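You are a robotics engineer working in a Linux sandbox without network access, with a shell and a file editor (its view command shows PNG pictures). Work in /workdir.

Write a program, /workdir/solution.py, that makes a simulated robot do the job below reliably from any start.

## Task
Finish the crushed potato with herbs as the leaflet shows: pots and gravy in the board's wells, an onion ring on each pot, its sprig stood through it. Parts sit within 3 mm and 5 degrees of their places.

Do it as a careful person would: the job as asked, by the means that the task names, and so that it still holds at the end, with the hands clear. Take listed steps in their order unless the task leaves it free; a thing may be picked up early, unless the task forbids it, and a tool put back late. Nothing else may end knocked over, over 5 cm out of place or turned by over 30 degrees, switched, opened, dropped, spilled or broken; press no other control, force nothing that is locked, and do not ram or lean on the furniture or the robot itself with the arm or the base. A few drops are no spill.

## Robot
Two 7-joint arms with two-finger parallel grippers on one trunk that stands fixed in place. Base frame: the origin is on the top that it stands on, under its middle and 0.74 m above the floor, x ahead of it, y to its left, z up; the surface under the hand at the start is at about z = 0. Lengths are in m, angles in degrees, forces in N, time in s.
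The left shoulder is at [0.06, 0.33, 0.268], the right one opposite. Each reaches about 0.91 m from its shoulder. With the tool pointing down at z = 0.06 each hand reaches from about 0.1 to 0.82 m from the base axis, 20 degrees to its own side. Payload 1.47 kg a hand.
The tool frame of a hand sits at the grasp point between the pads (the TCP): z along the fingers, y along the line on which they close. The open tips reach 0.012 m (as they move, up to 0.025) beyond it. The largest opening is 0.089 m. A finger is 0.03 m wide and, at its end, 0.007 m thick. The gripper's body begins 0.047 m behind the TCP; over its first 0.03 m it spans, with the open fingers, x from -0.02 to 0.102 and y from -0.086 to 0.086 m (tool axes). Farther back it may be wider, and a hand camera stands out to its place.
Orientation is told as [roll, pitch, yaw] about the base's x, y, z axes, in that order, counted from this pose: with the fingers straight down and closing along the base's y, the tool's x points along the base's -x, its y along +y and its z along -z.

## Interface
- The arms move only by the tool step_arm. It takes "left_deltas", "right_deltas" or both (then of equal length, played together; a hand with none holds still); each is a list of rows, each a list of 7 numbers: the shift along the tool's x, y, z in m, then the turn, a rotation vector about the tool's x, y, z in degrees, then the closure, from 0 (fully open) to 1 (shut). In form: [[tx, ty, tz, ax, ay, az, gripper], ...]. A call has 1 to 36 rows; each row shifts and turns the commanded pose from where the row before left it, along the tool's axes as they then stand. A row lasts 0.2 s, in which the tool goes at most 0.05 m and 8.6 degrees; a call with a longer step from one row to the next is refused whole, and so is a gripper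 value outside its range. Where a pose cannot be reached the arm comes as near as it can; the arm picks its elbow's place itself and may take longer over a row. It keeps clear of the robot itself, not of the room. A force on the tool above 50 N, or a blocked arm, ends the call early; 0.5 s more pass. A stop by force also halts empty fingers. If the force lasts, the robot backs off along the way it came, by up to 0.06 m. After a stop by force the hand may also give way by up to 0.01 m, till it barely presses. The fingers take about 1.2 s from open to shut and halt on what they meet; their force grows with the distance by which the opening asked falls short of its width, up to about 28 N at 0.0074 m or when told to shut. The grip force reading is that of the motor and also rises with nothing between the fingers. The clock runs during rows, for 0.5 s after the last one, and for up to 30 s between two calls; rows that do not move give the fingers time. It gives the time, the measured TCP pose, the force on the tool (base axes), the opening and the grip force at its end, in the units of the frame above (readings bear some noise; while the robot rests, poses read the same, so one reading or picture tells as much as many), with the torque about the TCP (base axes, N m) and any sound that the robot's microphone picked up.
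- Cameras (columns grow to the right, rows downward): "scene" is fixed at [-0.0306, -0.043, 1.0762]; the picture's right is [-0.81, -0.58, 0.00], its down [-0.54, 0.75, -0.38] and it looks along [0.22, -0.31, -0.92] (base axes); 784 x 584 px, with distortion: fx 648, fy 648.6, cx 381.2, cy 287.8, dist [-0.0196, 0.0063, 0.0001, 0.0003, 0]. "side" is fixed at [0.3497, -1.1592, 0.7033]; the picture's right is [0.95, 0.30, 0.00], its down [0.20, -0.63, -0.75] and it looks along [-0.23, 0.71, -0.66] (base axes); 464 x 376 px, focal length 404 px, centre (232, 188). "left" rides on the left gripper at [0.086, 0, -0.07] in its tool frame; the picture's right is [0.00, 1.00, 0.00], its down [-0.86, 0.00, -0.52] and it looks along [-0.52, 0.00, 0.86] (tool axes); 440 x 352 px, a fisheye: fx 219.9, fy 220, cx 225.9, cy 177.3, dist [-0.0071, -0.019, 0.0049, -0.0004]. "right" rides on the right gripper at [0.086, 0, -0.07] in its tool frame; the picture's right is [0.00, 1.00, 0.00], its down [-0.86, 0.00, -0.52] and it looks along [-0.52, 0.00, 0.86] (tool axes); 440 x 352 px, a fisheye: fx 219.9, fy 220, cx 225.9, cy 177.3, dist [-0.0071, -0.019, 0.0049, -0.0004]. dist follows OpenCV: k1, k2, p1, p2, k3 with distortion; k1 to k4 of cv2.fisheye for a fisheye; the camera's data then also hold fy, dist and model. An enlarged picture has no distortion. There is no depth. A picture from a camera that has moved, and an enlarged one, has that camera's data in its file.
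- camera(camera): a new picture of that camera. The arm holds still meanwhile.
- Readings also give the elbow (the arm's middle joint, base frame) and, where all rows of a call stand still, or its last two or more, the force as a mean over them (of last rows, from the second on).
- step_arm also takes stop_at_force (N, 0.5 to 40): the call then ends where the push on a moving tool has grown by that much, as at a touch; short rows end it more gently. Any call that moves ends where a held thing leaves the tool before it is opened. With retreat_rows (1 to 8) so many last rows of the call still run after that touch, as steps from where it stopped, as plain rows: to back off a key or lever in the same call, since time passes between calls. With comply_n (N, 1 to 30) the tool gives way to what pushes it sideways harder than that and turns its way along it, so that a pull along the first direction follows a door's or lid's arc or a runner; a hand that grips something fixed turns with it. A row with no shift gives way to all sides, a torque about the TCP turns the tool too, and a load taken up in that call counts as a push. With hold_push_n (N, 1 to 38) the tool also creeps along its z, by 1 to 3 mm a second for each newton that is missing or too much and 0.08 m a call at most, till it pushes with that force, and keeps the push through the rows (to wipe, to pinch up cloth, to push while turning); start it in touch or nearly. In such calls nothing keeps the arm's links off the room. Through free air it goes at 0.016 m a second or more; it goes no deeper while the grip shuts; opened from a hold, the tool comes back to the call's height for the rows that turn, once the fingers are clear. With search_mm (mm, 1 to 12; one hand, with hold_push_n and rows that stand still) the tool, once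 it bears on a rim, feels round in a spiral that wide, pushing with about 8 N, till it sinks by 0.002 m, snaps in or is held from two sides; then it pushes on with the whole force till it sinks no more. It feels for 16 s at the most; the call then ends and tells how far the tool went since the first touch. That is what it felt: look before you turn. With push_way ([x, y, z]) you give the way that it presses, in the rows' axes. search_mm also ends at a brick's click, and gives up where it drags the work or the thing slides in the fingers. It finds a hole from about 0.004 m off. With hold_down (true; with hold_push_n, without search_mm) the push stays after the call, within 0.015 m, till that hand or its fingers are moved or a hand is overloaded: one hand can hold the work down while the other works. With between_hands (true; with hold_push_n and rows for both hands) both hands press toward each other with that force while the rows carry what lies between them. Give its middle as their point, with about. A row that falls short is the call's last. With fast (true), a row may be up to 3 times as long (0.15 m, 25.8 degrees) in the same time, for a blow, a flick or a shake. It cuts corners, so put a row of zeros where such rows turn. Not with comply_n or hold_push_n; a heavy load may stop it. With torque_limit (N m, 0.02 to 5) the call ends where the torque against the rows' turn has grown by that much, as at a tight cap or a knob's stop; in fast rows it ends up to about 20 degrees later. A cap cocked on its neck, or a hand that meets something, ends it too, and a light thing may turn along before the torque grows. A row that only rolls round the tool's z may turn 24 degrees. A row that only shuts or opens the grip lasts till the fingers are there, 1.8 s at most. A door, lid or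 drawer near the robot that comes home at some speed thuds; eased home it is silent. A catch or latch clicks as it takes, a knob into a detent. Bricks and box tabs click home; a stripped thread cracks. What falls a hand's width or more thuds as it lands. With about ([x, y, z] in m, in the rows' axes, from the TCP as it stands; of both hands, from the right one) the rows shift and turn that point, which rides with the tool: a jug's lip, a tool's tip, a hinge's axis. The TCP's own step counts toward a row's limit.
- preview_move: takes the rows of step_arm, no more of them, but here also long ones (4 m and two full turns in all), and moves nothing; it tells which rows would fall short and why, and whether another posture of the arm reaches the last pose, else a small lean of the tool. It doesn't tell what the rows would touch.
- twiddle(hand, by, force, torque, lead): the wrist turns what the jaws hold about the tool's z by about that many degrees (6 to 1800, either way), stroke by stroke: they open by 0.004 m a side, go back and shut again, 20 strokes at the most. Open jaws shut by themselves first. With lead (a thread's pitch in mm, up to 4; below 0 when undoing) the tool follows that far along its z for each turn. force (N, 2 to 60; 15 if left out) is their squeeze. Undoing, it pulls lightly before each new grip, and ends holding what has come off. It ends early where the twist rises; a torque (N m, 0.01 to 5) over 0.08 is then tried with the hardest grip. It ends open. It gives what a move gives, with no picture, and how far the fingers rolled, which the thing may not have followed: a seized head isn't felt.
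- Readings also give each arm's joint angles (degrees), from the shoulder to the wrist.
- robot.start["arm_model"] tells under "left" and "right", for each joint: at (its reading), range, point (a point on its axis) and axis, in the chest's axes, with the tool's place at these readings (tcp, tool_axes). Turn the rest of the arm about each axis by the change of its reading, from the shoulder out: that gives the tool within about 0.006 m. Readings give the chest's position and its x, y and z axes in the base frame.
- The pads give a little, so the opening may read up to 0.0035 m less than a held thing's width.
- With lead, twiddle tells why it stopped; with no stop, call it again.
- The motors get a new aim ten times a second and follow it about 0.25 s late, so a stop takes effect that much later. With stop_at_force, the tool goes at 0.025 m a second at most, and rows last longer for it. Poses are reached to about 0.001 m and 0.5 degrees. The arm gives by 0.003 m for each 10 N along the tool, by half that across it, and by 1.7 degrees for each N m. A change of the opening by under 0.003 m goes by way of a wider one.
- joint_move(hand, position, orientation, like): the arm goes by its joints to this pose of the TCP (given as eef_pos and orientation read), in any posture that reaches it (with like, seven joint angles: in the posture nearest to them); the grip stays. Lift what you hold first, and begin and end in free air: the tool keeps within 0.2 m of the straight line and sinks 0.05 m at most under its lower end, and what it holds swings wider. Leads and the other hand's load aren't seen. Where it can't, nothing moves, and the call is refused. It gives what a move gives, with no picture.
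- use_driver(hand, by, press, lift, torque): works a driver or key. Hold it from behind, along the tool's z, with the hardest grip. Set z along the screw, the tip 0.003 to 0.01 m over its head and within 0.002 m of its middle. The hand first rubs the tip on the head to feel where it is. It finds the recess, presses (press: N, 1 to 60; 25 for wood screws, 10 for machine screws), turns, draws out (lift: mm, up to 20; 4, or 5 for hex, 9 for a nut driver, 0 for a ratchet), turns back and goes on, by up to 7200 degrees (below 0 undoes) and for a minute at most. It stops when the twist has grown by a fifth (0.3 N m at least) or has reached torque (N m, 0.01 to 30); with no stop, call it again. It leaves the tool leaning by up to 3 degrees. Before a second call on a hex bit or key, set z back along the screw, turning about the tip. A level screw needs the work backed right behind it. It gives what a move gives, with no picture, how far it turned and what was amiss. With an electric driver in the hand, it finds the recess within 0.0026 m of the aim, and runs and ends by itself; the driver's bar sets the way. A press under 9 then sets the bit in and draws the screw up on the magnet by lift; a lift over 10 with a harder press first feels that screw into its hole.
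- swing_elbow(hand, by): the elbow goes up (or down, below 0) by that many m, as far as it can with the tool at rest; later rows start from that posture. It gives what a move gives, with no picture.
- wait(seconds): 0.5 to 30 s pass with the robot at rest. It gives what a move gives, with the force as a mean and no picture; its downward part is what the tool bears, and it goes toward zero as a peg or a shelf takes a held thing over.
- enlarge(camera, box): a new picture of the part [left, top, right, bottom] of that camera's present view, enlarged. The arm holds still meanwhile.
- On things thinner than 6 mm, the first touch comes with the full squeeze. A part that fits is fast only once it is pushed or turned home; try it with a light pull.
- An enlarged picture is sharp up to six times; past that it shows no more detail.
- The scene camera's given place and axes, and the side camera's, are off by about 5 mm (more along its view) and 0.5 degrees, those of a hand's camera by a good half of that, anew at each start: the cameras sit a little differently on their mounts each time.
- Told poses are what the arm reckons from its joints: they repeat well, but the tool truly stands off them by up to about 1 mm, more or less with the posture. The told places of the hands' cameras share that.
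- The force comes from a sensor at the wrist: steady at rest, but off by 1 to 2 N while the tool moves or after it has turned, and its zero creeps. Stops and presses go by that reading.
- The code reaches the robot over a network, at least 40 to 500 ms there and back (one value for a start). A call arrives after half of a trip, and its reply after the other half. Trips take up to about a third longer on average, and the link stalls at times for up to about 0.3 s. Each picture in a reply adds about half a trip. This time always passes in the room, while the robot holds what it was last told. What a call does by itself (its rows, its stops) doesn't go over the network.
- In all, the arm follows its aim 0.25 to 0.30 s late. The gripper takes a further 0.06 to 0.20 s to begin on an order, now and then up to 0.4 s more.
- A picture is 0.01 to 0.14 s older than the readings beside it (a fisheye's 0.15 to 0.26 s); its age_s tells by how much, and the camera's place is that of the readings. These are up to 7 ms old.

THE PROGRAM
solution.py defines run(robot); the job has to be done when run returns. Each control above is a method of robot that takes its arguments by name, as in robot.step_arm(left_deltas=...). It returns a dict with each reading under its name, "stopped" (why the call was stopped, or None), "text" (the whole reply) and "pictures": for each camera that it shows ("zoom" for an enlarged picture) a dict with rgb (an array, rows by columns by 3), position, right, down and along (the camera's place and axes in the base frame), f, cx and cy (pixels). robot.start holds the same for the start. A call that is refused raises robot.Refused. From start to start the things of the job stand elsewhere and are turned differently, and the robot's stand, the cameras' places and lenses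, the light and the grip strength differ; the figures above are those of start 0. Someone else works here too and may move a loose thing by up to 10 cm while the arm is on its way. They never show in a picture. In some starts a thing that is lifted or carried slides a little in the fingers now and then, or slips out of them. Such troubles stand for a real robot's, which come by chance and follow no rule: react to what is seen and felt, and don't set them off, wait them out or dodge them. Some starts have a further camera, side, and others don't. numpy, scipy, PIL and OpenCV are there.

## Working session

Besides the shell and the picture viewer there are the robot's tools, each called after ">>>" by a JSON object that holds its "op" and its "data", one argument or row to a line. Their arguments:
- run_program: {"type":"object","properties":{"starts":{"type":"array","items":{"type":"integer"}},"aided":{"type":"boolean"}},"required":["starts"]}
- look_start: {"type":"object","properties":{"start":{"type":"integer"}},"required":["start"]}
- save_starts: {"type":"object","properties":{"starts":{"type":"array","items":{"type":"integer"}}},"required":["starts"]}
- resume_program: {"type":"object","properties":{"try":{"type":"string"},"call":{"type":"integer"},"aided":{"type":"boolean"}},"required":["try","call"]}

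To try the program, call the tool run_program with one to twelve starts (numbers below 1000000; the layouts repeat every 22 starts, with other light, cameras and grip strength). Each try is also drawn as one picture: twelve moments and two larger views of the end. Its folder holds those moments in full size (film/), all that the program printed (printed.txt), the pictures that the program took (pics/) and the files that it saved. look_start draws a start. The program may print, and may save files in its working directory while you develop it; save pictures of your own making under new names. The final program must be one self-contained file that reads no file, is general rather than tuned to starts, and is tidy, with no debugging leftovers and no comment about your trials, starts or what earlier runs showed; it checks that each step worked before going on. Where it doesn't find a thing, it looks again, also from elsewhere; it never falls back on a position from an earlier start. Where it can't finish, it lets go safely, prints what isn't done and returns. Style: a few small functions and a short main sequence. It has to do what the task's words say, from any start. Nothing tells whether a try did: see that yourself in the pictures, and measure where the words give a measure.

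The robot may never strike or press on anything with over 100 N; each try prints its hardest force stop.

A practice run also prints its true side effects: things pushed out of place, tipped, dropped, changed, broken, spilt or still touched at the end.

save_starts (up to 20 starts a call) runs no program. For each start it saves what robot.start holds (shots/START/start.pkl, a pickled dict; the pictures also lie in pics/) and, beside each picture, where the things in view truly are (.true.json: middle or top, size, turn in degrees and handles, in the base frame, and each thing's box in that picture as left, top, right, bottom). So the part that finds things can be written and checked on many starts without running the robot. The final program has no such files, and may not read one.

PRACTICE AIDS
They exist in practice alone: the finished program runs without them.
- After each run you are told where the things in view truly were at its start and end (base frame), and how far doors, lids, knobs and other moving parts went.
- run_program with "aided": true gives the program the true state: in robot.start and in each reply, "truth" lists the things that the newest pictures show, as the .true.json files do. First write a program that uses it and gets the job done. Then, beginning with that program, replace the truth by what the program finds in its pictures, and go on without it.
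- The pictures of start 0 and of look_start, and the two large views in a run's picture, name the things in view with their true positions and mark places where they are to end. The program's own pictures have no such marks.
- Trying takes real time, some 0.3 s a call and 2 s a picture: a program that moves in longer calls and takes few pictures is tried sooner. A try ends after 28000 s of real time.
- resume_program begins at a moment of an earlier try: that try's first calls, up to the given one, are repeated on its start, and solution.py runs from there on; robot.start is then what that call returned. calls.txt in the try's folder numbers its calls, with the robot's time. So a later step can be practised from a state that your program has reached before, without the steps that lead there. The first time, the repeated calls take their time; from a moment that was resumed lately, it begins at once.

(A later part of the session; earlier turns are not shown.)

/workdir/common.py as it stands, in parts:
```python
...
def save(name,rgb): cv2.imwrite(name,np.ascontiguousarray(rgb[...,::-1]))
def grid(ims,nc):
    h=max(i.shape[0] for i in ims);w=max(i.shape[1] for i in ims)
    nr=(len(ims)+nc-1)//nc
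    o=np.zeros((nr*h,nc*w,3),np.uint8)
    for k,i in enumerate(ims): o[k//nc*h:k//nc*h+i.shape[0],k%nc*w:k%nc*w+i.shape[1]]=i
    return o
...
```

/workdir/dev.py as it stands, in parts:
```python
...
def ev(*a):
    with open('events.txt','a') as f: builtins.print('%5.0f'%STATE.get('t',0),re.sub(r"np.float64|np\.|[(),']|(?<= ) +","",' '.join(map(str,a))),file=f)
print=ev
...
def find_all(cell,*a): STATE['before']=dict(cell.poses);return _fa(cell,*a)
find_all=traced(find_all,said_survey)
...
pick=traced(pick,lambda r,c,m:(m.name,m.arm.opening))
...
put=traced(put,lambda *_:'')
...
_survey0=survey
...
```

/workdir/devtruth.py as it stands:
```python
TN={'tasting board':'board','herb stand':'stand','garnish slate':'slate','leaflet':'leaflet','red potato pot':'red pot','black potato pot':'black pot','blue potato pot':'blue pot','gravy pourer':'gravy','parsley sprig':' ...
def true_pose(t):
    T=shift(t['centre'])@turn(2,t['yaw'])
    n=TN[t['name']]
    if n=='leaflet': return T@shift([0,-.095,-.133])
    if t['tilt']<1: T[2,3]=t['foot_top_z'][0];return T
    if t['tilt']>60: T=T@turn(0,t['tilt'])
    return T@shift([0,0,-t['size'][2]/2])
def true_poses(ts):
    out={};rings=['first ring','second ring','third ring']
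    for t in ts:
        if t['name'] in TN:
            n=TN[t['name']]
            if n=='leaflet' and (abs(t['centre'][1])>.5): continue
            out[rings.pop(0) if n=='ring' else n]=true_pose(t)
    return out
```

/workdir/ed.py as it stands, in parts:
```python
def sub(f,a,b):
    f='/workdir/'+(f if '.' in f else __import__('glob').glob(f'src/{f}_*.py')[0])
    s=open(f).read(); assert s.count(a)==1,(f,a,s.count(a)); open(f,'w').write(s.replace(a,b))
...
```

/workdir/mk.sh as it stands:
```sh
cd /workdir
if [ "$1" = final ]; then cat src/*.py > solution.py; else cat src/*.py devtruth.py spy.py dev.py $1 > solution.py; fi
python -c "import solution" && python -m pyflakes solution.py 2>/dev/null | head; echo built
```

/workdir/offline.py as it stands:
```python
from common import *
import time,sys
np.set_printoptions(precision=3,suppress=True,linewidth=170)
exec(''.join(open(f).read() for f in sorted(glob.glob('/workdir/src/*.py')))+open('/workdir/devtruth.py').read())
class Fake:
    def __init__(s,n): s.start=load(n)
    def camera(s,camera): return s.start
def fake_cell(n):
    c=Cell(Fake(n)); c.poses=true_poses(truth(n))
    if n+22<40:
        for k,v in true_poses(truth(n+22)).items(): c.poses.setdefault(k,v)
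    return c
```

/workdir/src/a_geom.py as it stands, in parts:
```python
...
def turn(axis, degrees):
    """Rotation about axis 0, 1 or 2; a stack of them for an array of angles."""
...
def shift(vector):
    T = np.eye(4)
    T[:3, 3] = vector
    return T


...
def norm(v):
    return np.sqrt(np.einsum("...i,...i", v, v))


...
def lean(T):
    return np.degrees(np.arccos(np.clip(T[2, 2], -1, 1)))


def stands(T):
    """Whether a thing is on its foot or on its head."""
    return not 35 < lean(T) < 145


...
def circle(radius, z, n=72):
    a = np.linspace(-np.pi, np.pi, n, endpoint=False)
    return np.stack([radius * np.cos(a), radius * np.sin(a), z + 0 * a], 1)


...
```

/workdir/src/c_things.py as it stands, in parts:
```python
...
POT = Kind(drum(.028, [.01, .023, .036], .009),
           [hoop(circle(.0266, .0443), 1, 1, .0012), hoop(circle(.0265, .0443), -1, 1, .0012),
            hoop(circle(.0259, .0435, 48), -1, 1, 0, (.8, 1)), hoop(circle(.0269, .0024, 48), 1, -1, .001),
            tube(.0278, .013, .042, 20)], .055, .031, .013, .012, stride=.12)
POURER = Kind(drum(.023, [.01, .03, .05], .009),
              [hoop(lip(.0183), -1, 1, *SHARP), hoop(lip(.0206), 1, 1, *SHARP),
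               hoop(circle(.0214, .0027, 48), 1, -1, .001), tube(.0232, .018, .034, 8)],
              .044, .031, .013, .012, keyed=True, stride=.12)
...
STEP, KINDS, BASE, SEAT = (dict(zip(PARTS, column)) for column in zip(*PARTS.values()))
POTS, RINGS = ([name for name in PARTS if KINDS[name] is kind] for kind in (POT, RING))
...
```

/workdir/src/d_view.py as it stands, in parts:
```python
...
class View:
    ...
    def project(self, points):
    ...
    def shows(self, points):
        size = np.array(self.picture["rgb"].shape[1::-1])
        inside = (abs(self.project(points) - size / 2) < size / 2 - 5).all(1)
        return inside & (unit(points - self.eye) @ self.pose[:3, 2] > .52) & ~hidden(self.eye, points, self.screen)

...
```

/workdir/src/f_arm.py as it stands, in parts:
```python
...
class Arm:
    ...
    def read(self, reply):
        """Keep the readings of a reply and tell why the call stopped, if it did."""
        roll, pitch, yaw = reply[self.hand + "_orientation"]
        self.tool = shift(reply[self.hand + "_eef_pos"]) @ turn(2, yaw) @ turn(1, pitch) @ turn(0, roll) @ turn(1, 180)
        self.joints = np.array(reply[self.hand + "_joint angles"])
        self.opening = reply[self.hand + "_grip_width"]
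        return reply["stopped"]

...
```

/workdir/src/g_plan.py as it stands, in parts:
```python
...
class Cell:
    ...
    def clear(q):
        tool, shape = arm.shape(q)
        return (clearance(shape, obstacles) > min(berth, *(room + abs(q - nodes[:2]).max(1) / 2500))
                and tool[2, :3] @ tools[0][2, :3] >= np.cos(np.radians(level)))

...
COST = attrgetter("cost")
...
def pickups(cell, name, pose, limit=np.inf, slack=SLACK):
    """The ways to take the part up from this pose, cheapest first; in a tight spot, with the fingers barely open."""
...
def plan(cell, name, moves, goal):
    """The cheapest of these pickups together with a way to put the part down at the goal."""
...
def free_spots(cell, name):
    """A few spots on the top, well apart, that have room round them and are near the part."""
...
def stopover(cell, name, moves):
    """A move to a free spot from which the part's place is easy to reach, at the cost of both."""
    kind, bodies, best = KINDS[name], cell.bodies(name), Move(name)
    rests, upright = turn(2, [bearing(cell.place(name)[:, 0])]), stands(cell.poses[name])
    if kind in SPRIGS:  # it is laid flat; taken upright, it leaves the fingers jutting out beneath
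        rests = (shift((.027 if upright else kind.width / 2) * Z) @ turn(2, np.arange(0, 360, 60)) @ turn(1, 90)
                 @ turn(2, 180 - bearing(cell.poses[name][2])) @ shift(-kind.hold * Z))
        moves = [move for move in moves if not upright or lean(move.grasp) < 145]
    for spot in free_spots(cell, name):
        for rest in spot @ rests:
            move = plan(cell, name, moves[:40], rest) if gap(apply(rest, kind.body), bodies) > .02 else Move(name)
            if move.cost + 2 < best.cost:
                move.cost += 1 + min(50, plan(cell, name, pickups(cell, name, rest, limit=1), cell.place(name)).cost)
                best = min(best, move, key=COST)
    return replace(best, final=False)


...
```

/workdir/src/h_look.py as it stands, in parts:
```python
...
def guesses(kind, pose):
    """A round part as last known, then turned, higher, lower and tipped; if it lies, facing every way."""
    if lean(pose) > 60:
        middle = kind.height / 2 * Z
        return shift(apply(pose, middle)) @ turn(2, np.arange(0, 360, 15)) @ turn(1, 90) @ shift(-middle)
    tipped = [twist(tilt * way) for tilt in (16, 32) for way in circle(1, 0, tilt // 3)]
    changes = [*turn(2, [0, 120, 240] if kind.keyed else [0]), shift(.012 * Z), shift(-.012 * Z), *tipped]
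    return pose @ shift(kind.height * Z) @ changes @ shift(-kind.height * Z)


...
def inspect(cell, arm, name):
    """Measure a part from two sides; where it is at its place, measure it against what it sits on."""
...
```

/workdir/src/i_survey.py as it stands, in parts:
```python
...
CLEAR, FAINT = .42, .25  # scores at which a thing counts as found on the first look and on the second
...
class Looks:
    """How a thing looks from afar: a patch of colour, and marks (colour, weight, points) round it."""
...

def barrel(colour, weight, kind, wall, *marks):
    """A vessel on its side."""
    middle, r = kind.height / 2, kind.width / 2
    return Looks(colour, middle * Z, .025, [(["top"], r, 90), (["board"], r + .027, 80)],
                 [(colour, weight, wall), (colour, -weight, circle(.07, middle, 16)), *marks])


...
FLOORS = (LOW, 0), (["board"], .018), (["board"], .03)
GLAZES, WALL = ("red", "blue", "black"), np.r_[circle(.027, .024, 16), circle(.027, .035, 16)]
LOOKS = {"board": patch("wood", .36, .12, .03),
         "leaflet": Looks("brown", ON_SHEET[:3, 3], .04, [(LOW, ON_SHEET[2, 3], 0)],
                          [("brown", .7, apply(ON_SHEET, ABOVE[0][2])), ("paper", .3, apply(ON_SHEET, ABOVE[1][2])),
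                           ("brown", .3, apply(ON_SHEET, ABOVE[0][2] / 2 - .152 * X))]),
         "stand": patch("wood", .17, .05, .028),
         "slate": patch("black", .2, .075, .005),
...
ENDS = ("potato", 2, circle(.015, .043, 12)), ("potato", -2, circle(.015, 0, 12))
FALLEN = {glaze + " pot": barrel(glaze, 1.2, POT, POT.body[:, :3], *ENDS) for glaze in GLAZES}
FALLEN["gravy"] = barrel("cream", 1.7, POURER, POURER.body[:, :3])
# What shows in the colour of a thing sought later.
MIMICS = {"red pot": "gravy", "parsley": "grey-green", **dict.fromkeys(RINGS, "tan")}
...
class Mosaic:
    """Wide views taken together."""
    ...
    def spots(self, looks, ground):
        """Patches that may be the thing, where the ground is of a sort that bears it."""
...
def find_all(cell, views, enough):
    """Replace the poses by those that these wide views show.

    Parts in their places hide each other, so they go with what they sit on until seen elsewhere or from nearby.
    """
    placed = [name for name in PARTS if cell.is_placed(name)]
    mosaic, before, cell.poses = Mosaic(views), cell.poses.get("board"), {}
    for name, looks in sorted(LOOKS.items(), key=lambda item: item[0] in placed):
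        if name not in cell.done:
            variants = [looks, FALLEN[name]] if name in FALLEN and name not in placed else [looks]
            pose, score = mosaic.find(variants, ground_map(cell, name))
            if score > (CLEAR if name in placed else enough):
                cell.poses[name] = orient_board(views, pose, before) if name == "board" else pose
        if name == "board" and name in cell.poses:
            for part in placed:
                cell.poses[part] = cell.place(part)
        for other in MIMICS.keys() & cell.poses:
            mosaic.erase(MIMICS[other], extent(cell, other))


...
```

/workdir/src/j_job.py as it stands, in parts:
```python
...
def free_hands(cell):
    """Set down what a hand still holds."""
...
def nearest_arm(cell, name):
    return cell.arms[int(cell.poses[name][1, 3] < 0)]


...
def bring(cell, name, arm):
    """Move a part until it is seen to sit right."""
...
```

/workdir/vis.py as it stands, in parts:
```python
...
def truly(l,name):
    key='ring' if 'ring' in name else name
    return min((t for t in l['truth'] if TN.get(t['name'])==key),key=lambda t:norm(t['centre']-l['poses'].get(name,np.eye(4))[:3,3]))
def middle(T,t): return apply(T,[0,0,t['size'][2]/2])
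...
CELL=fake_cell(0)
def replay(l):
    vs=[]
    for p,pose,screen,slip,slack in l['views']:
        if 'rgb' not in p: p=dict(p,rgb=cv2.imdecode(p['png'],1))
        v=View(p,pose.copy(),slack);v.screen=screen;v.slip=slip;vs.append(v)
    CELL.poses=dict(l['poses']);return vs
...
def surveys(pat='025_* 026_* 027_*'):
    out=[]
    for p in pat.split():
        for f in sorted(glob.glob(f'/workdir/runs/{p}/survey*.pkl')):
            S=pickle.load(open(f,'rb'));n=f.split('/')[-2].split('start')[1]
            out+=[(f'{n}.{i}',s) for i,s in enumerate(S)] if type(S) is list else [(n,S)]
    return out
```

```bash
cd /workdir && cut -c1-190 runs/045_start149/events.txt | head -90; cat runs/045_start149/printed.txt; ls runs/045_start149/film; ls runs/045_start149/pics | wc -l; grep -n -E '' runs/045_start149/calls.txt | sed -n 85,150p | cut -c1-170
```

```text
   44 find_all [] WRONG [parsley off 21 tilt 90 z 17] cpu 14
   44 choose_move red pot left 0.6 True cpu 1
   74 inspect left red pot at [0.421 0.361 0. ] lean 0 | err [ 0.5 -0.1 -0.5] tilt 0.0 share 0.76 cpu 16
   74 choose_move red pot left 0.6 True cpu 1
  104 pick red pot 0.0547 cpu 1
  108 sight_in_hand True at [0.21 0.163 0.087] lean 0 | err [ 0.3 -0.6 0.3] tilt 0.0 share 0.64 cpu 0
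  115 lower True 2.0 cpu 0
  118 put cpu 1
  123 inspect left red pot seat [-0. -0. 0.2] lean 0.2 yaw 30.5 | err [-0.3 -0.1 -1.7] tilt 0.0 share 0.70 cpu 14
  123 choose_move black pot left 0.5 True cpu 2
  143 inspect left black pot at [0.359 0.017 0. ] lean 0 | err [-0.2 -0.6 -0.5] tilt 0.0 share 0.81 cpu 2
  143 choose_move black pot left 0.5 True cpu 2
  159 pick black pot 0.0557 cpu 1
  162 sight_in_hand True at [0.214 0.072 0.088] lean 1 | err [-0.5 -0.7 0.1] tilt 0.0 share 0.67 cpu 1
  168 lower True 1.5 cpu 0
  171 put cpu 1
  177 inspect left black pot seat [-0.2 0.2 0.5] lean 0.2 yaw -151.0 | err [-0.6 -0.4 -1.2] tilt 0.0 share 0.68 cpu 14
  177 choose_move blue pot left 0.6 True cpu 1
  199 inspect left blue pot at [0.362 0.208 0. ] lean 0 | err [ 0.4 0.4 -0.5] tilt 0.0 share 0.78 cpu 16
  199 choose_move blue pot left 0.6 True cpu 2
  229 pick blue pot 0.0545 cpu 1
  230  STOP 230.0 stopped left hand: the held thing left the tool; the commanded pose is now the measured one
  230  !! put stopped left hand: the held thing left the tool; the commanded pose is now the measured one
  230 Setback: stopped left hand: the held thing left the tool; the commanded pose is now the measured one
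  269 find_all [blue pot]  [] cpu 11
  320 find_all [] WRONG [blue pot off 219 tilt 180 z 23] cpu 25
  320 choose_move blue pot right 0.8 True cpu 1
  352 inspect right blue pot at [0.212 0.163 0.017] lean 0 | err [-152.4 -154.6 16.6] tilt 180.0 share 0.82 cpu 16
  386  STOP 386.4 stopped in row 4 right hand: the held thing left the tool; the commanded pose is now the measured one
  386  !! pick the red pot has slipped
  386 Setback: the red pot has slipped
  430 find_all [blue pot] WRONG [parsley off 22 tilt 90 z 17] cpu 11
  479 find_all [] WRONG [blue pot off 220 tilt 180 z 23 parsley off 22 tilt 90 z 17] cpu 21
  479 choose_move red pot left 1.6 True cpu 1
  519 inspect left red pot seat [1.5 4.8 6.1] lean 14.3 yaw 177.8 | err [-0.1 -1. -0.3] tilt 14.0 share 0.82 cpu 5
  536 pick blue pot 0.0559 cpu 0
  541  !! lower the left arm fell short
  541  !! put the left arm fell short
  541 Setback: the left arm fell short
  582 find_all [blue pot] WRONG [red pot off 131 tilt 180 z 23 parsley off 20 tilt 90 z 17] cpu 11
  634 find_all [] WRONG [red pot off 131 tilt 180 z 23 blue pot off 289 tilt 180 z 23] cpu 19
  634 choose_move red pot right 0.7 True cpu 1
  659  !! inspect the red pot is not where it was
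  659 Setback: the red pot is not where it was
  712 find_all [blue pot] WRONG [red pot off 132 tilt 180 z 23 parsley off 20 tilt 90 z 17] cpu 11
  760 find_all [] WRONG [red pot off 131 tilt 180 z 23 parsley off 21 tilt 90 z 17] cpu 21
  760 choose_move red pot right 0.7 True cpu 1
  787  !! inspect the red pot is not where it was
  787 Setback: the red pot is not where it was
  840 find_all [blue pot] WRONG [red pot off 131 tilt 180 z 23 parsley off 21 tilt 90 z 17] cpu 12
  893 find_all [] WRONG [red pot off 131 tilt 180 z 23 parsley off 22 tilt 90 z 17] cpu 30
  893 choose_move red pot right 0.7 True cpu 2
  930  !! inspect the red pot is not where it was
  930 Setback: the red pot is not where it was
  989 find_all [blue pot] WRONG [red pot off 132 tilt 180 z 23 parsley off 21 tilt 90 z 17] cpu 15
 1047 find_all [] WRONG [red pot off 132 tilt 180 z 23 blue pot off 287 tilt 180 z 23 parsley off 21 tilt 90 z 17] cpu 30
 1047 choose_move red pot right 0.7 True cpu 1
 1084  !! inspect the red pot is not where it was
 1084 Setback: the red pot is not where it was
 1084 Setback: enough
 1084 Setback: enough
 1084 Setback: enough
 1084 Setback: enough
 1084 Setback: enough
 1084 Setback: enough
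 1084 Setback: enough
 1084 Setback: enough
 1084 Setback: enough
 1108 Not done: red pot blue pot gravy first ring second ring third ring basil parsley rosemary
00_0s.png
01_28s.png
02_100s.png
03_140s.png
04_177s.png
05_243s.png
06_375s.png
07_469s.png
08_598s.png
09_746s.png
10_1030s.png
11_1108s.png
334
85:85 177.2 s joint_move
86:86 177.4 s enlarge
87:87 195.2 s joint_move
88:88 195.3 s enlarge
89:89 198.6 s joint_move
90:90 198.8 s enlarge
91:91 216.2 s step_arm
92:92 218.7 s joint_move
93:93 218.8 s enlarge
94:94 220.0 s step_arm
95:95 224.9 s step_arm
96:96 227.3 s step_arm
97:97 228.8 s step_arm
98:98 230.0 s joint_move
99:99 231.5 s step_arm
100:100 233.0 s step_arm
101:101 235.1 s step_arm
102:102 237.0 s joint_move
103:103 239.9 s joint_move
104:104 240.1 s camera
105:105 242.8 s joint_move
106:106 242.9 s camera
107:107 245.6 s joint_move
108:108 245.7 s camera
109:109 247.7 s joint_move
110:110 247.9 s camera
111:111 249.6 s joint_move
112:112 249.7 s camera
113:113 254.1 s joint_move
114:114 257.0 s joint_move
115:115 258.8 s step_arm
116:116 260.6 s joint_move
117:117 260.7 s camera
118:118 262.6 s joint_move
119:119 262.8 s camera
120:120 264.7 s joint_move
121:121 264.9 s camera
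122:122 267.1 s joint_move
123:123 267.3 s camera
124:124 269.2 s joint_move
125:125 269.4 s camera
126:126 284.9 s joint_move
127:127 287.9 s joint_move
128:128 289.0 s step_arm
129:129 290.9 s joint_move
130:130 291.1 s camera
131:131 293.2 s joint_move
132:132 293.4 s camera
133:133 295.0 s joint_move
134:134 295.1 s camera
135:135 297.0 s joint_move
136:136 297.1 s camera
137:137 299.1 s joint_move
138:138 299.2 s camera
139:139 303.4 s joint_move
140:140 306.3 s joint_move
141:141 307.4 s step_arm
142:142 310.0 s joint_move
143:143 310.1 s camera
144:144 312.7 s joint_move
145:145 312.9 s camera
146:146 315.5 s joint_move
147:147 315.7 s camera
148:148 317.6 s joint_move
149:149 317.7 s camera
150:150 319.6 s joint_move
```

View /workdir/runs/045_start149/film.png

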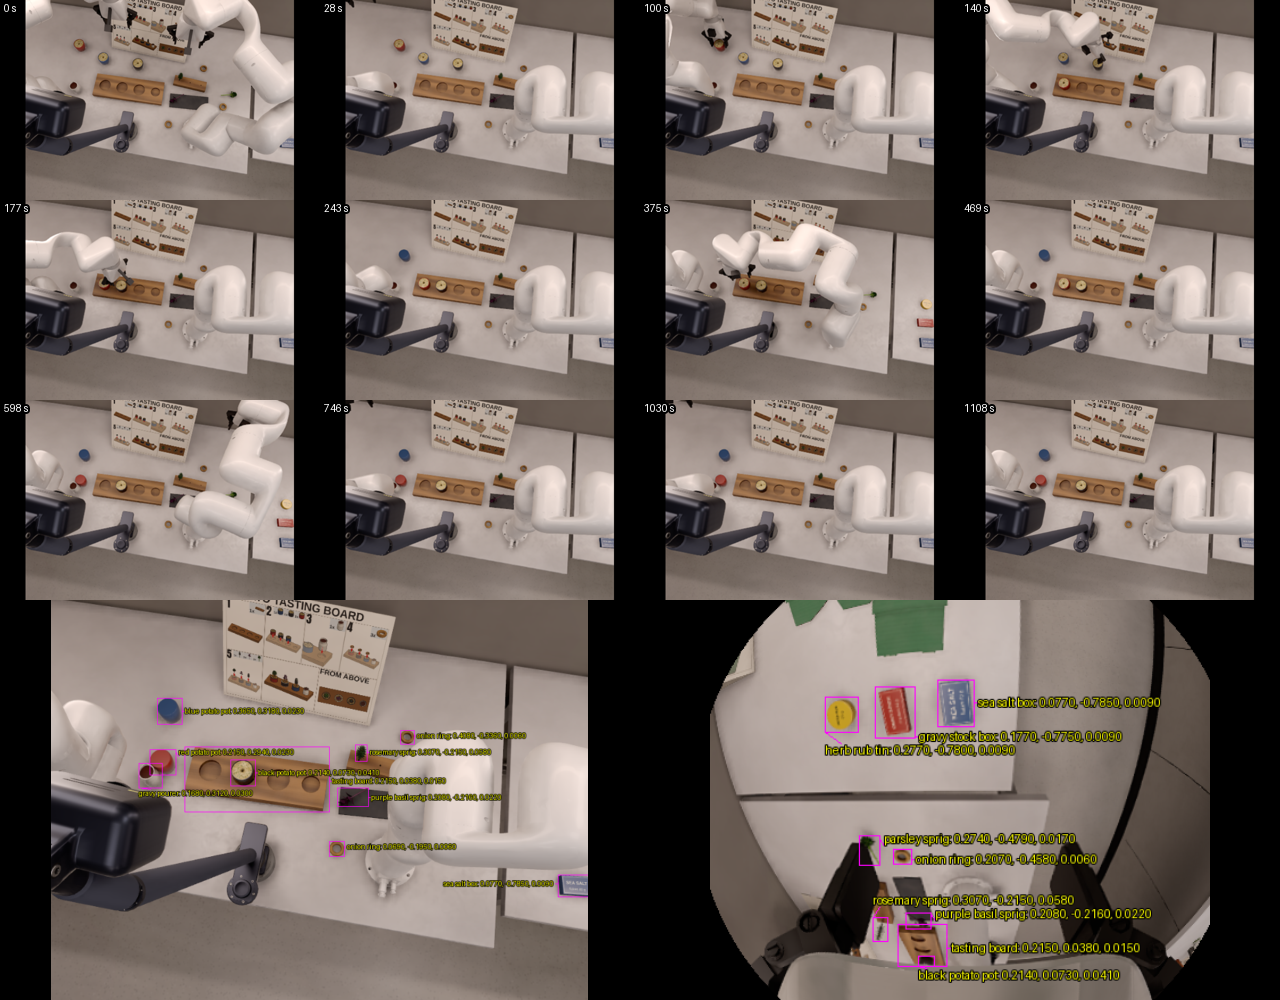

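```bash
cd /workdir && awk '$2>515 && $2<560' runs/045_start149/calls.txt; cat vis.py; cat sv.py sv.sh; cat drops.py; cat t4.py
```

```text
221 515.1 s joint_move
222 515.3 s enlarge
223 518.9 s joint_move
224 519.0 s enlarge
225 525.4 s step_arm
226 526.9 s joint_move
227 527.0 s enlarge
228 528.2 s step_arm
229 533.0 s step_arm
230 534.6 s step_arm
231 536.1 s step_arm
232 537.6 s joint_move
233 538.8 s joint_move
234 539.9 s joint_move
235 541.1 s step_arm
236 542.8 s step_arm
237 543.6 s step_arm
238 545.1 s step_arm
239 546.6 s step_arm
240 548.1 s step_arm
241 549.5 s joint_move
242 551.2 s joint_move
243 553.0 s joint_move
244 553.1 s camera
245 555.8 s joint_move
246 555.9 s camera
247 558.7 s joint_move
248 558.8 s camera
exec(open('/workdir/offline.py').read())
import os
def logs(pat='011_*'): return [(f.split('/')[-2],pickle.load(open(f,'rb'))) for p in pat.split() for f in sorted(glob.glob(f'/workdir/runs/{p}/log.pkl'))]
def calib(pics):
    vs=[View(p,MOUNT) for p in pics]
    for v in vs: v.screen=np.array([[9,9,9,.01]]);v.slack=1e-5
    T,q=fit(vs,FINGERS,np.eye(4),np.eye(4),np.array([.003,.003,.003,.3,.3,.3]))
    return T,q,vs
def mounts(L): return {h:np.linalg.inv(calib([v[0] for v in L[0]['views'] if v[0]['hand']==h])[0])@MOUNT for h in ('left','right')}
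def views_of(l,M):
    out=[]
    for p,pose,screen in l['views']:
        v=View(p,pose@between(l['mounts'][p['hand']=='right'],M[p['hand']]));v.screen=screen;out.append(v)
    return out
def overlay(v,items,k=1,gamma=1):
    im=cv2.resize((255*(v.picture['rgb']/255.)**gamma).astype('u1'),None,fx=k,fy=k,interpolation=cv2.INTER_CUBIC)
    for kind,T,col in items:
        line=outline(kind.edges,apply(np.linalg.inv(T),v.eye));P=apply(T,line[0]);P=P[v.shows(P)]
        for u in v.project(P): cv2.circle(im,tuple(np.rint(((u+.5)*k-.5)*8).astype(int).tolist()),6,col,-1,cv2.LINE_AA,3)
    return im
def truly(l,name):
    key='ring' if 'ring' in name else name
    return min((t for t in l['truth'] if TN.get(t['name'])==key),key=lambda t:norm(t['centre']-l['poses'].get(name,np.eye(4))[:3,3]))
def middle(T,t): return apply(T,[0,0,t['size'][2]/2])
def everything(pat='011_* 009_*'):
    MM=pickle.load(open('mounts.pkl','rb')) if os.path.exists('mounts.pkl') else {}
    for n,L in logs(pat):
        if n not in MM: MM[n]=mounts(L);pickle.dump(MM,open('mounts.pkl','wb'))
        for i,l in enumerate(L): yield n,i,l,MM[n]
def fitw(im,w=400,h=400):
    k=min(w/im.shape[1],h/im.shape[0]);return cv2.resize(im,None,fx=k,fy=k,interpolation=cv2.INTER_AREA)
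def label(im,s): im=im.copy();cv2.putText(im,s,(3,14),0,.45,(0,0,0),3);cv2.putText(im,s,(3,14),0,.45,(255,255,0),1);return im
CELL=fake_cell(0)
def replay(l):
    vs=[]
    for p,pose,screen,slip,slack in l['views']:
        if 'rgb' not in p: p=dict(p,rgb=cv2.imdecode(p['png'],1))
        v=View(p,pose.copy(),slack);v.screen=screen;v.slip=slip;vs.append(v)
    CELL.poses=dict(l['poses']);return vs
def crop(v,name,T,size=260,gamma=.7,pad=15):
    u=v.project(apply(T,np.vstack(KINDS[name].edges)[:,:3]));c=(u.min(0)+u.max(0))/2;h=(u.max(0)-u.min(0)).max()/2+pad;k=3
    im=overlay(v,[(KINDS[name],T,(255,0,0))],k,gamma);return fitw(cv2.getRectSubPix(im,(int(2*h*k),)*2,tuple((c*k).tolist())),size,size)
def surveys(pat='025_* 026_* 027_*'):
    out=[]
    for p in pat.split():
        for f in sorted(glob.glob(f'/workdir/runs/{p}/survey*.pkl')):
            S=pickle.load(open(f,'rb'));n=f.split('/')[-2].split('start')[1]
            out+=[(f'{n}.{i}',s) for i,s in enumerate(S)] if type(S) is list else [(n,S)]
    return out
exec(open('vis.py').read())
DEBUG={};_m=Mosaic.match
def match(s,looks,*a): r=_m(s,looks,*a);DEBUG.setdefault([k for k in LOOKS if any(x is looks for x in [LOOKS[k],FALLEN.get(k)])][0],[]).append(r[::-1]);return r
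Mosaic.match=match
orient_board=lambda v,p,b:p
S=[s for s in surveys(*sys.argv[2:3]) if s[0] not in('69.4','69.5','69.6','69.7','69.8')]
if len(sys.argv)>3: S=[s for s in S if s[0] in sys.argv[3].split()]
for n,l in S[int(sys.argv[1])::2]:
    vs=replay(l);P=true_poses(l['truth']);t=time.time();DEBUG.clear()
    if '.' not in n:
        for v in vs: v.screen=v.screen+FRINGE
    if 'before' in l: CELL.poses=dict(l['before'])
    CELL.done=l.get('done',set())
    find_all(CELL,vs,CLEAR);out=[]
    for k,M in DEBUG.items():
        m=LOOKS[k].middle;Q=[P[r] for r in RINGS] if k in RINGS else [P[k]]
        if KINDS[k] in SPRIGS: m=truly(l,k)['size'][2]/2*Z
        d=lambda T:min(norm(apply(T,m)-apply(q,m)) for q in Q)
        s,T=max(M,key=lambda a:a[0]);f,F=max([(a,b) for a,b in M if d(b)>.02]+[(0,T)],key=lambda a:a[0]);T=CELL.poses.get(k,T)
        ang=abs(lean(T)-lean(P[k]))%180 if k in PARTS else abs((bearing(T[:,0])-bearing(P[k][:,0])+90)%(360 if k in('leaflet',) else 180)-90)
        near=min(P,key=lambda o:gap(balls([apply(F,m)],0),apply(P[o],KINDS[o].body)))
        if s<.55 or f>.7*s and k!='leaflet' and near!=k or d(T)>.007 or ang>(20 if k in PARTS else 2): out.append(k+' %2d/%2d %d,%d'%(100*s,100*f,1e3*d(T),ang)+(f' ({near} z{1e3*apply(F,m)[2]:.0f})' if f>.7*s and near!=k else ''))
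    print(n,'|'.join(out),flush=True)
cd /workdir; export OMP_NUM_THREADS=1; python sv.py 0 "$@" > s0.txt 2>&1 & python sv.py 1 "$@" > s1.txt 2>&1; wait; sort -n s0.txt s1.txt
RNG=np.random.default_rng();TRIED=set()
_carry=carry
def drop(arm):
    name=arm.errand.name;arm.grip(arm.opening+.006);arm.grip(0);arm.robot.camera(camera='scene');arm.robot.camera(camera=arm.hand)
    t=truly(STATE['cell'],name);ev('DROP',name,t['centre'],t['tilt'],'board frame',apply(np.linalg.inv(STATE['cell'].poses['board']),t['centre']).round(3));STATE['lost']=0
    raise Setback('dropped')
def carry(cell,move):
    STATE['cell']=cell;home=cell.poses[move.name]
    _carry(cell,move)
    if move.name not in TRIED and move.final:
        TRIED.add(move.name)
        if RNG.random()<CHANCE[STEP[move.name]]:
            cell.poses[move.name]=home
            move.arm.glide(shift(.03*Z)@move.arm.tool)
            move.arm.glide(shift(unit((home-move.goal)[:3,3]*[1,1,0])*RNG.uniform(.02,.1))@move.arm.tool,touch=4);drop(move.arm)
_survey=survey
def survey(cell):
    STATE['lost']=STATE.get('lost',0)+1
    if STATE['lost']>3: raise Setback('enough')
    _survey(cell)
CHANCE={2:.25,3:.2,4:.3,5:.7}
exec(open('vis.py').read())
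L=pickle.load(open(f'runs/{sys.argv[1]}/log.pkl','rb'));a,b=map(float,sys.argv[2:4]);names=sys.argv[4:]
ims=[];last=None
for i,l in enumerate(L):
    if a<l['t']<b and l['name'] in names and (l['t'],l['name'])!=last: 
        last=l['t'],l['name'];l=max((m for m in L if (m['t'],m['name'])==last),key=lambda m:np.nan_to_num(m['share']))
        t=truly(l,l['name']);T=l['after']
        print(i,round(l['t']),l['tag'],l['name'],len(l['views']),round(l['share'],2),t['centre'],t['tilt'],middle(T,t),T[:3,2])
        vs=replay(l)
        for v in vs: ims.append(label(fitw(overlay(v,[(KINDS[l['name']],l['after'],(255,0,0))],1,.8),330,300),'%d %.2f'%(i,l['share'])))
save('v1.png',grid(ims,5))
```

```bash
cd /workdir && cp -r src src_v2 && bash sv.sh '045_start149' '149.1 149.3 149.5 149.7'; cat > t.py <<'E'
exec(open('vis.py').read())
S=dict(surveys('045_start149'));l=S['149.5'];vs=replay(l);ims=[]
m=Mosaic(vs)
for name in('blue pot','red pot'):
    t=truly(l,name);c=np.array(t['centre']);print(t)
    for v,maps in zip(vs,m.maps):
        if v.shows(c[None])[0] and norm(v.eye-c)<.55:
            u=v.project(c);im=cv2.getRectSubPix(v.picture['rgb'],(70,70),tuple(u.tolist()));mp=cv2.getRectSubPix(maps[name.split()[0]],(70,70),tuple(u.tolist()))
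            ims.append(np.vstack([cv2.resize(im,None,fx=3,fy=3),cv2.resize(np.dstack([mp*255]*3).astype('u1'),None,fx=3,fy=3)]))
            p=v.project(c+.023*Z).astype(int);rgb=v.picture['rgb'][p[1]-1:p[1]+2,p[0]-1:p[0]+2].mean((0,1));w=np.median(im.reshape(-1,3),0);r,g,b=np.log((rgb/w+.12)/1.12);print(name,np.round([g,r-g,g-b],2))
save('v1.png',grid(ims,6))
E
python t.py
```

```text
149.1 blue pot 38/38 292,0 (black pot z61)
149.3 blue pot 28/28 38,90|parsley 107/107 22,41|red pot 79/10 7,0
149.5 blue pot 37/37 292,0 (black pot z61)|red pot 46/46 227,0 (black pot z61)
149.7 blue pot 36/36 292,0 (black pot z61)|parsley 151/151 21,41|red pot 43/43 227,0 (black pot z61)
{'name': 'blue potato pot', 'centre': [0.365, 0.318, 0.023], 'size': [0.056, 0.056, 0.045], 'yaw': 159.0, 'tilt': 180, 'foot_top_z': [0.0, 0.045]}
blue pot [-0.53 -0.02 -0.05]
blue pot [ 0.05 -0.02 -0.04]
blue pot [ 0.04 -0.02 -0.03]
blue pot [-0.7  -0.31 -0.36]
{'name': 'red potato pot', 'centre': [0.215, 0.294, 0.023], 'size': [0.056, 0.056, 0.045], 'yaw': -173.0, 'tilt': 180, 'foot_top_z': [0.0, 0.045]}
red pot [-0.77  0.79  0.12]
red pot [-0.85  0.78  0.13]
red pot [-0.71  0.66  0.06]
```

View /workdir/v1.png

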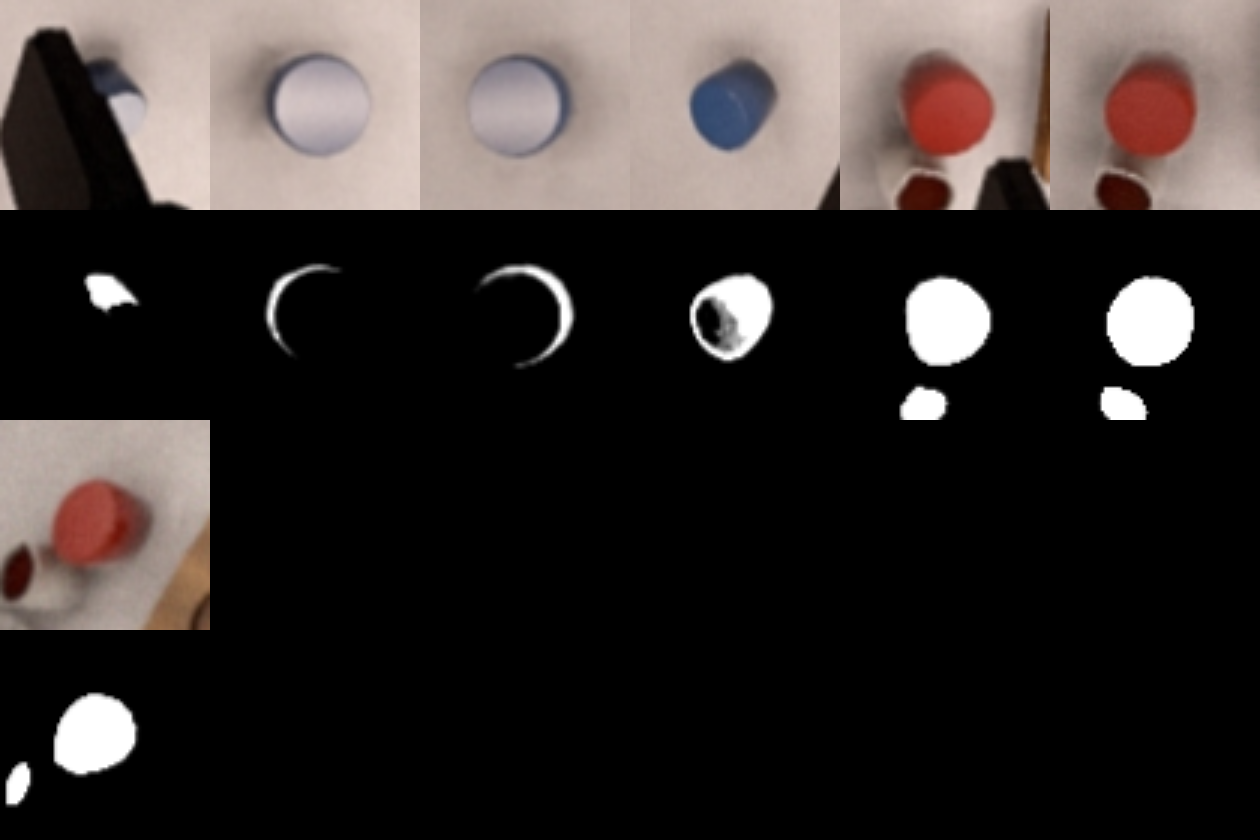

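```bash
cd /workdir && cat offline.py | head -40; cat > ps.py <<'E'
exec(open('vis.py').read())
DEBUG={};_m=Mosaic.match
def which(looks):
    for k in LOOKS:
        for i,x in enumerate([LOOKS[k],*(FALLEN[k] if type(FALLEN.get(k)) is list else [FALLEN.get(k)])]):
            if x is looks: return k,i
def match(s,looks,*a):
    r=_m(s,looks,*a);k,i=which(looks);DEBUG.setdefault(k,[]).append((r[1],r[0],i));return r
Mosaic.match=match
def find(self,variants,ground):
    k=which(variants[0])[0]
    if k not in POTS+['board','leaflet','stand','slate','gravy']: return np.eye(4),0
    return max([self.match(l,*s[1:]) for l in variants for s in sorted(self.spots(l,ground))[-7:]],key=itemgetter(1))
Mosaic.find=find
orient_board=lambda v,p,b:p
S=surveys(sys.argv[2])
if len(sys.argv)>3: S=[s for s in S if s[0] in sys.argv[3].split()]
for n,l in S[int(sys.argv[1])::2]:
    if 'before' not in l or not l['truth'] or set(POTS+['gravy'])<=l['done']: continue
    vs=replay(l);DEBUG.clear();CELL.poses=dict(l['before']);CELL.done=l['done']
    find_all(CELL,vs,CLEAR);out=[]
    for k in POTS+['gravy']:
        if k not in DEBUG: continue
        t=truly(l,k);d=lambda T:norm(middle(T,t)-t['centre']);s=k[:3]+'(%d)'%t['tilt']
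        for i in range(3):
            M=[m for m in DEBUG[k] if m[2]==i]
            if M: s+=' %d/%d'%(100*max([m[0] for m in M if d(m[1])<.025]+[0]),100*max([m[0] for m in M if d(m[1])>=.025]+[0]))
        out.append(s)
    print(n,' | '.join(out),flush=True)
E
sed 's/sv.py/ps.py/g' sv.sh > ps.sh; time bash ps.sh '040_* 041_* 045_*'
```

```text
from common import *
import time,sys
np.set_printoptions(precision=3,suppress=True,linewidth=170)
exec(''.join(open(f).read() for f in sorted(glob.glob('/workdir/src/*.py')))+open('/workdir/devtruth.py').read())
class Fake:
    def __init__(s,n): s.start=load(n)
    def camera(s,camera): return s.start
def fake_cell(n):
    c=Cell(Fake(n)); c.poses=true_poses(truth(n))
    if n+22<40:
        for k,v in true_poses(truth(n+22)).items(): c.poses.setdefault(k,v)
    return c
120.0 red(0) 69/39 136/134 | bla(0) 85/37 0/50 | blu(0) 90/39 155/141 | gra(0) 78/28 0/73
121.0 red(0) 68/39 157/141 | bla(0) 102/36 169/149 | blu(0) 89/39 185/0 | gra(0) 74/25 0/24
121.1 bla(0) 96/55 178/153 | gra(0) 93/25 0/32
121.2 bla(0) 98/54 168/147 | gra(0) 72/23 0/47
122.0 red(0) 70/32 151/10 | bla(0) 86/34 163/152 | blu(0) 82/33 178/0 | gra(0) 83/23 0/65
123.0 red(0) 80/36 0/132 | bla(0) 90/55 172/56 | blu(0) 84/36 152/130 | gra(0) 77/33 0/46
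123.0 red(0) 81/37 138/3 | bla(0) 91/53 172/55 | blu(0) 80/37 0/145 | gra(0) 74/28 0/41
123.1 bla(0) 86/50 185/47 | blu(0) 88/37 149/130 | gra(0) 80/35 0/40
123.2 blu(0) 83/37 154/104 | gra(0) 71/38 0/13
123.3 blu(0) 24/3
123.7 red(0) 60/7
124.0 red(0) 69/38 144/151 | bla(0) 92/36 0/56 | blu(0) 89/38 168/0 | gra(0) 92/30 0/72
124.1 red(90) 23/39 79/13 | bla(0) 91/35 0/47 | blu(0) 86/39 156/143 | gra(0) 91/30 0/32
125.0 red(0) 66/38 143/146 | bla(0) 97/36 0/167 | blu(0) 103/38 154/10 | gra(0) 98/29 0/41
126.0 red(0) 71/39 152/13 | bla(0) 90/39 161/156 | blu(0) 86/39 165/131 | gra(0) 97/30 0/28
127.0 red(0) 63/37 149/3 | bla(0) 70/39 0/55 | blu(0) 90/37 0/173 | gra(0) 92/26 0/39
128.0 red(0) 67/38 158/15 | bla(0) 87/42 155/55 | blu(0) 85/38 153/151 | gra(0) 95/29 0/31
129.0 red(0) 62/37 156/137 | bla(0) 87/40 172/55 | blu(0) 87/36 160/0 | gra(0) 76/23 0/32
130.0 red(0) 69/37 165/5 | bla(0) 90/39 176/134 | blu(0) 82/37 157/152 | gra(0) 94/26 0/26
130.1 bla(0) 71/39 165/48 | blu(0) 84/36 148/150 | gra(0) 88/25 0/32
131.0 red(0) 74/37 154/138 | bla(0) 98/42 159/47 | blu(0) 95/37 165/150 | gra(0) 68/23 0/15
132.0 red(0) 71/38 145/145 | bla(0) 67/40 0/56 | blu(0) 63/38 152/146 | gra(0) 69/38 0/22
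132.1 gra(0) 88/36 0/25
133.0 red(0) 64/40 159/15 | bla(0) 81/40 0/52 | blu(0) 73/40 0/154 | gra(0) 88/30 0/33
134.0 red(0) 64/39 149/145 | bla(0) 93/38 168/125 | blu(0) 99/39 159/150 | gra(0) 70/26 0/25
134.1 blu(0) 96/37 153/150 | gra(0) 82/26 0/42
143.0 red(0) 74/37 152/108 | bla(0) 102/36 163/146 | blu(0) 87/37 182/0 | gra(0) 67/24 0/20
143.1 bla(0) 100/5 170/150 | gra(0) 77/29 0/20
144.0 red(0) 69/35 154/155 | bla(0) 86/37 169/163 | blu(0) 87/37 178/0 | gra(0) 88/37 0/45
145.0 red(0) 73/39 143/134 | bla(0) 89/43 174/52 | blu(0) 79/39 156/131 | gra(0) 86/28 0/48
146.0 red(0) 66/38 143/147 | bla(0) 87/39 0/49 | blu(0) 86/38 166/0 | gra(0) 84/36 0/46
146.1 bla(0) 86/39 0/44 | blu(0) 83/39 147/0 | gra(0) 86/29 0/25
147.0 red(0) 63/37 150/135 | bla(0) 95/35 162/45 | blu(0) 95/37 151/123 | gra(0) 94/24 0/31
147.1 blu(0) 98/36 165/155 | gra(0) 99/32 0/36
148.0 red(0) 67/40 151/153 | bla(0) 89/38 161/159 | blu(0) 89/40 172/0 | gra(0) 96/30 0/39
149.0 red(0) 64/38 145/4 | bla(0) 69/46 0/51 | blu(0) 81/38 0/169 | gra(0) 84/43 0/40
149.1 blu(180) 0/38 31/16 | gra(0) 85/37 0/45
149.10 red(180) 0/43 | blu(180) 0/37 27/0 | gra(0) 68/36 0/39
149.11 red(180) 0/46 | blu(180) 0/37 29/11 | gra(0) 64/35 0/50
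149.12 red(180) 0/45 | blu(180) 0/37 28/6 | gra(0) 68/36 0/36
149.2 blu(180) 0/38 25/0 | gra(0) 87/38 0/35
149.3 red(14) 79/10 | blu(180) 0/27 28/19 | gra(0) 78/35 0/32
149.4 red(14) 81/46 184/160 | blu(180) 0/37 25/0 | gra(0) 85/35 0/33
149.5 red(180) 0/46 | blu(180) 0/37 22/13 | gra(0) 66/35 0/40
149.6 red(180) 0/46 | blu(180) 0/38 26/49 | gra(0) 70/37 0/48
149.7 red(180) 0/43 | blu(180) 0/36 27/16 | gra(0) 68/43 0/43
149.8 red(180) 0/46 | blu(180) 0/37 31/14 | gra(0) 68/41 0/49
149.9 red(180) 0/42 | blu(180) 0/34 25/8 | gra(0) 64/35 0/42
150.0 red(0) 71/38 155/140 | bla(0) 83/39 145/49 | blu(0) 84/38 157/0 | gra(0) 82/25 0/32
real	5m0.041s
user	8m37.804s
sys	0m1.889s
```

```bash
cd /workdir && cat ed.py devtruth.py && python - <<'E'
from ed import *
sub('g','''    if kind in SPRIGS:  # it is laid flat; taken upright, it leaves the fingers jutting out beneath
''','''    if kind in SPRIGS or lean(cell.poses[name]) > 145:  # laid flat; taken upright, with the fingers jutting out beneath
''')
sub('g','if not upright or lean(move.grasp) < 145]','if not (upright and stands(move.grasp))]')
sub('h','''    if lean(pose) > 60:
        middle''','''    if 60 < lean(pose) < 145:
        middle''')
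sub('i','''FALLEN = {glaze + " pot": barrel(glaze, 1.2, POT, POT.body[:, :3], *ENDS) for glaze in GLAZES}
FALLEN["gravy"] = barrel("cream", 1.7, POURER, POURER.body[:, :3])
''','''FALLEN = {glaze + " pot": [barrel(glaze, 1.2, POT, *ENDS), capsized(glaze)] for glaze in GLAZES}
FALLEN["gravy"] = [barrel("cream", 1.7, POURER)]
''')
sub('i','def barrel(colour, weight, kind, wall, *marks):','def barrel(colour, weight, kind, *marks):')
sub('i','''[(colour, weight, wall), (colour, -weight, circle(.07, middle, 16)), *marks])
''','''[(colour, weight, kind.body[:, :3]), (colour, -weight, circle(.07, middle, 16)), *marks])


def capsized(glaze):
    """A pot on its head; its foot may glare, so its wall counts."""
    return Looks(glaze, .022 * Z, .025, [(bearers, floor + .023, 180) for bearers, floor in FLOORS],
                 [(glaze, 2.5, WALL), (glaze, -2.5, circle(.06, .022, 16))])
''')
sub('i','variants = [looks, FALLEN[name]] if name in FALLEN and name not in placed else [looks]','variants = [looks] if name in placed else [looks, *FALLEN.get(name, [])]')
E
cat > capsize.py <<'E'
_plate=plate
def true_pose(cell,name):
    cell.arms[0].robot.camera(camera='scene');t=truly(cell,name);ev('TRUE',name,t['centre'],t['tilt']);return t
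def capsize(cell,name):
    kind=KINDS[name];inspect(cell,nearest_arm(cell,name),name)
    moves=[m for m in pickups(cell,name,cell.poses[name]) if not stands(m.grasp)][:40]
    rests=shift(.027*Z)@turn(2,np.arange(0,360,60))@turn(1,90)@shift(-kind.hold*Z)
    m=min((plan(cell,name,moves,r) for s in list(free_spots(cell,name))[:3] for r in s@rests),key=COST);m=replace(m,final=False);ev('lay',m.cost)
    pick(cell,m);put(cell,m);true_pose(cell,name)
    try: inspect(cell,m.arm,name)
    except Setback: _survey0(cell);inspect(cell,m.arm,name)
    moves=pickups(cell,name,cell.poses[name])
    m=min((plan(cell,name,moves,s@shift(.045*Z)@turn(1,180)) for s in list(free_spots(cell,name))[:3]),key=COST);m=replace(m,final=False);ev('flip',m.cost)
    pick(cell,m);put(cell,m);true_pose(cell,name)
def plate(cell):
    if 'caps' not in STATE:
        STATE['caps']=1
        for name in POTS:
            try: capsize(cell,name)
            except Setback as e: ev('capsize failed',e);free_hands(cell)
        keep=dict(cell.poses)
        for _ in range(2):
            with suppress(Setback): _survey0(cell)
            cell.poses=dict(keep)
    for name in POTS:
        if name not in cell.done: bring(cell,name,nearest_arm(cell,name))
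E
bash mk.sh capsize.py
```

```text
def sub(f,a,b):
    f='/workdir/'+(f if '.' in f else __import__('glob').glob(f'src/{f}_*.py')[0])
    s=open(f).read(); assert s.count(a)==1,(f,a,s.count(a)); open(f,'w').write(s.replace(a,b))
def span(f,a,b,new):
    f='/workdir/'+(f if '.' in f else __import__('glob').glob(f'src/{f}_*.py')[0])
    s=open(f).read(); i=s.index(a); j=s.index(b,i) if b else len(s); open(f,'w').write(s[:i]+new+s[j:])
TN={'tasting board':'board','herb stand':'stand','garnish slate':'slate','leaflet':'leaflet','red potato pot':'red pot','black potato pot':'black pot','blue potato pot':'blue pot','gravy pourer':'gravy','parsley sprig':'parsley','purple basil sprig':'basil','rosemary sprig':'rosemary','onion ring':'ring'}
def true_pose(t):
    T=shift(t['centre'])@turn(2,t['yaw'])
    n=TN[t['name']]
    if n=='leaflet': return T@shift([0,-.095,-.133])
    if t['tilt']<1: T[2,3]=t['foot_top_z'][0];return T
    if t['tilt']>60: T=T@turn(0,t['tilt'])
    return T@shift([0,0,-t['size'][2]/2])
def true_poses(ts):
    out={};rings=['first ring','second ring','third ring']
    for t in ts:
        if t['name'] in TN:
            n=TN[t['name']]
            if n=='leaflet' and (abs(t['centre'][1])>.5): continue
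            out[rings.pop(0) if n=='ring' else n]=true_pose(t)
    return out
built
```

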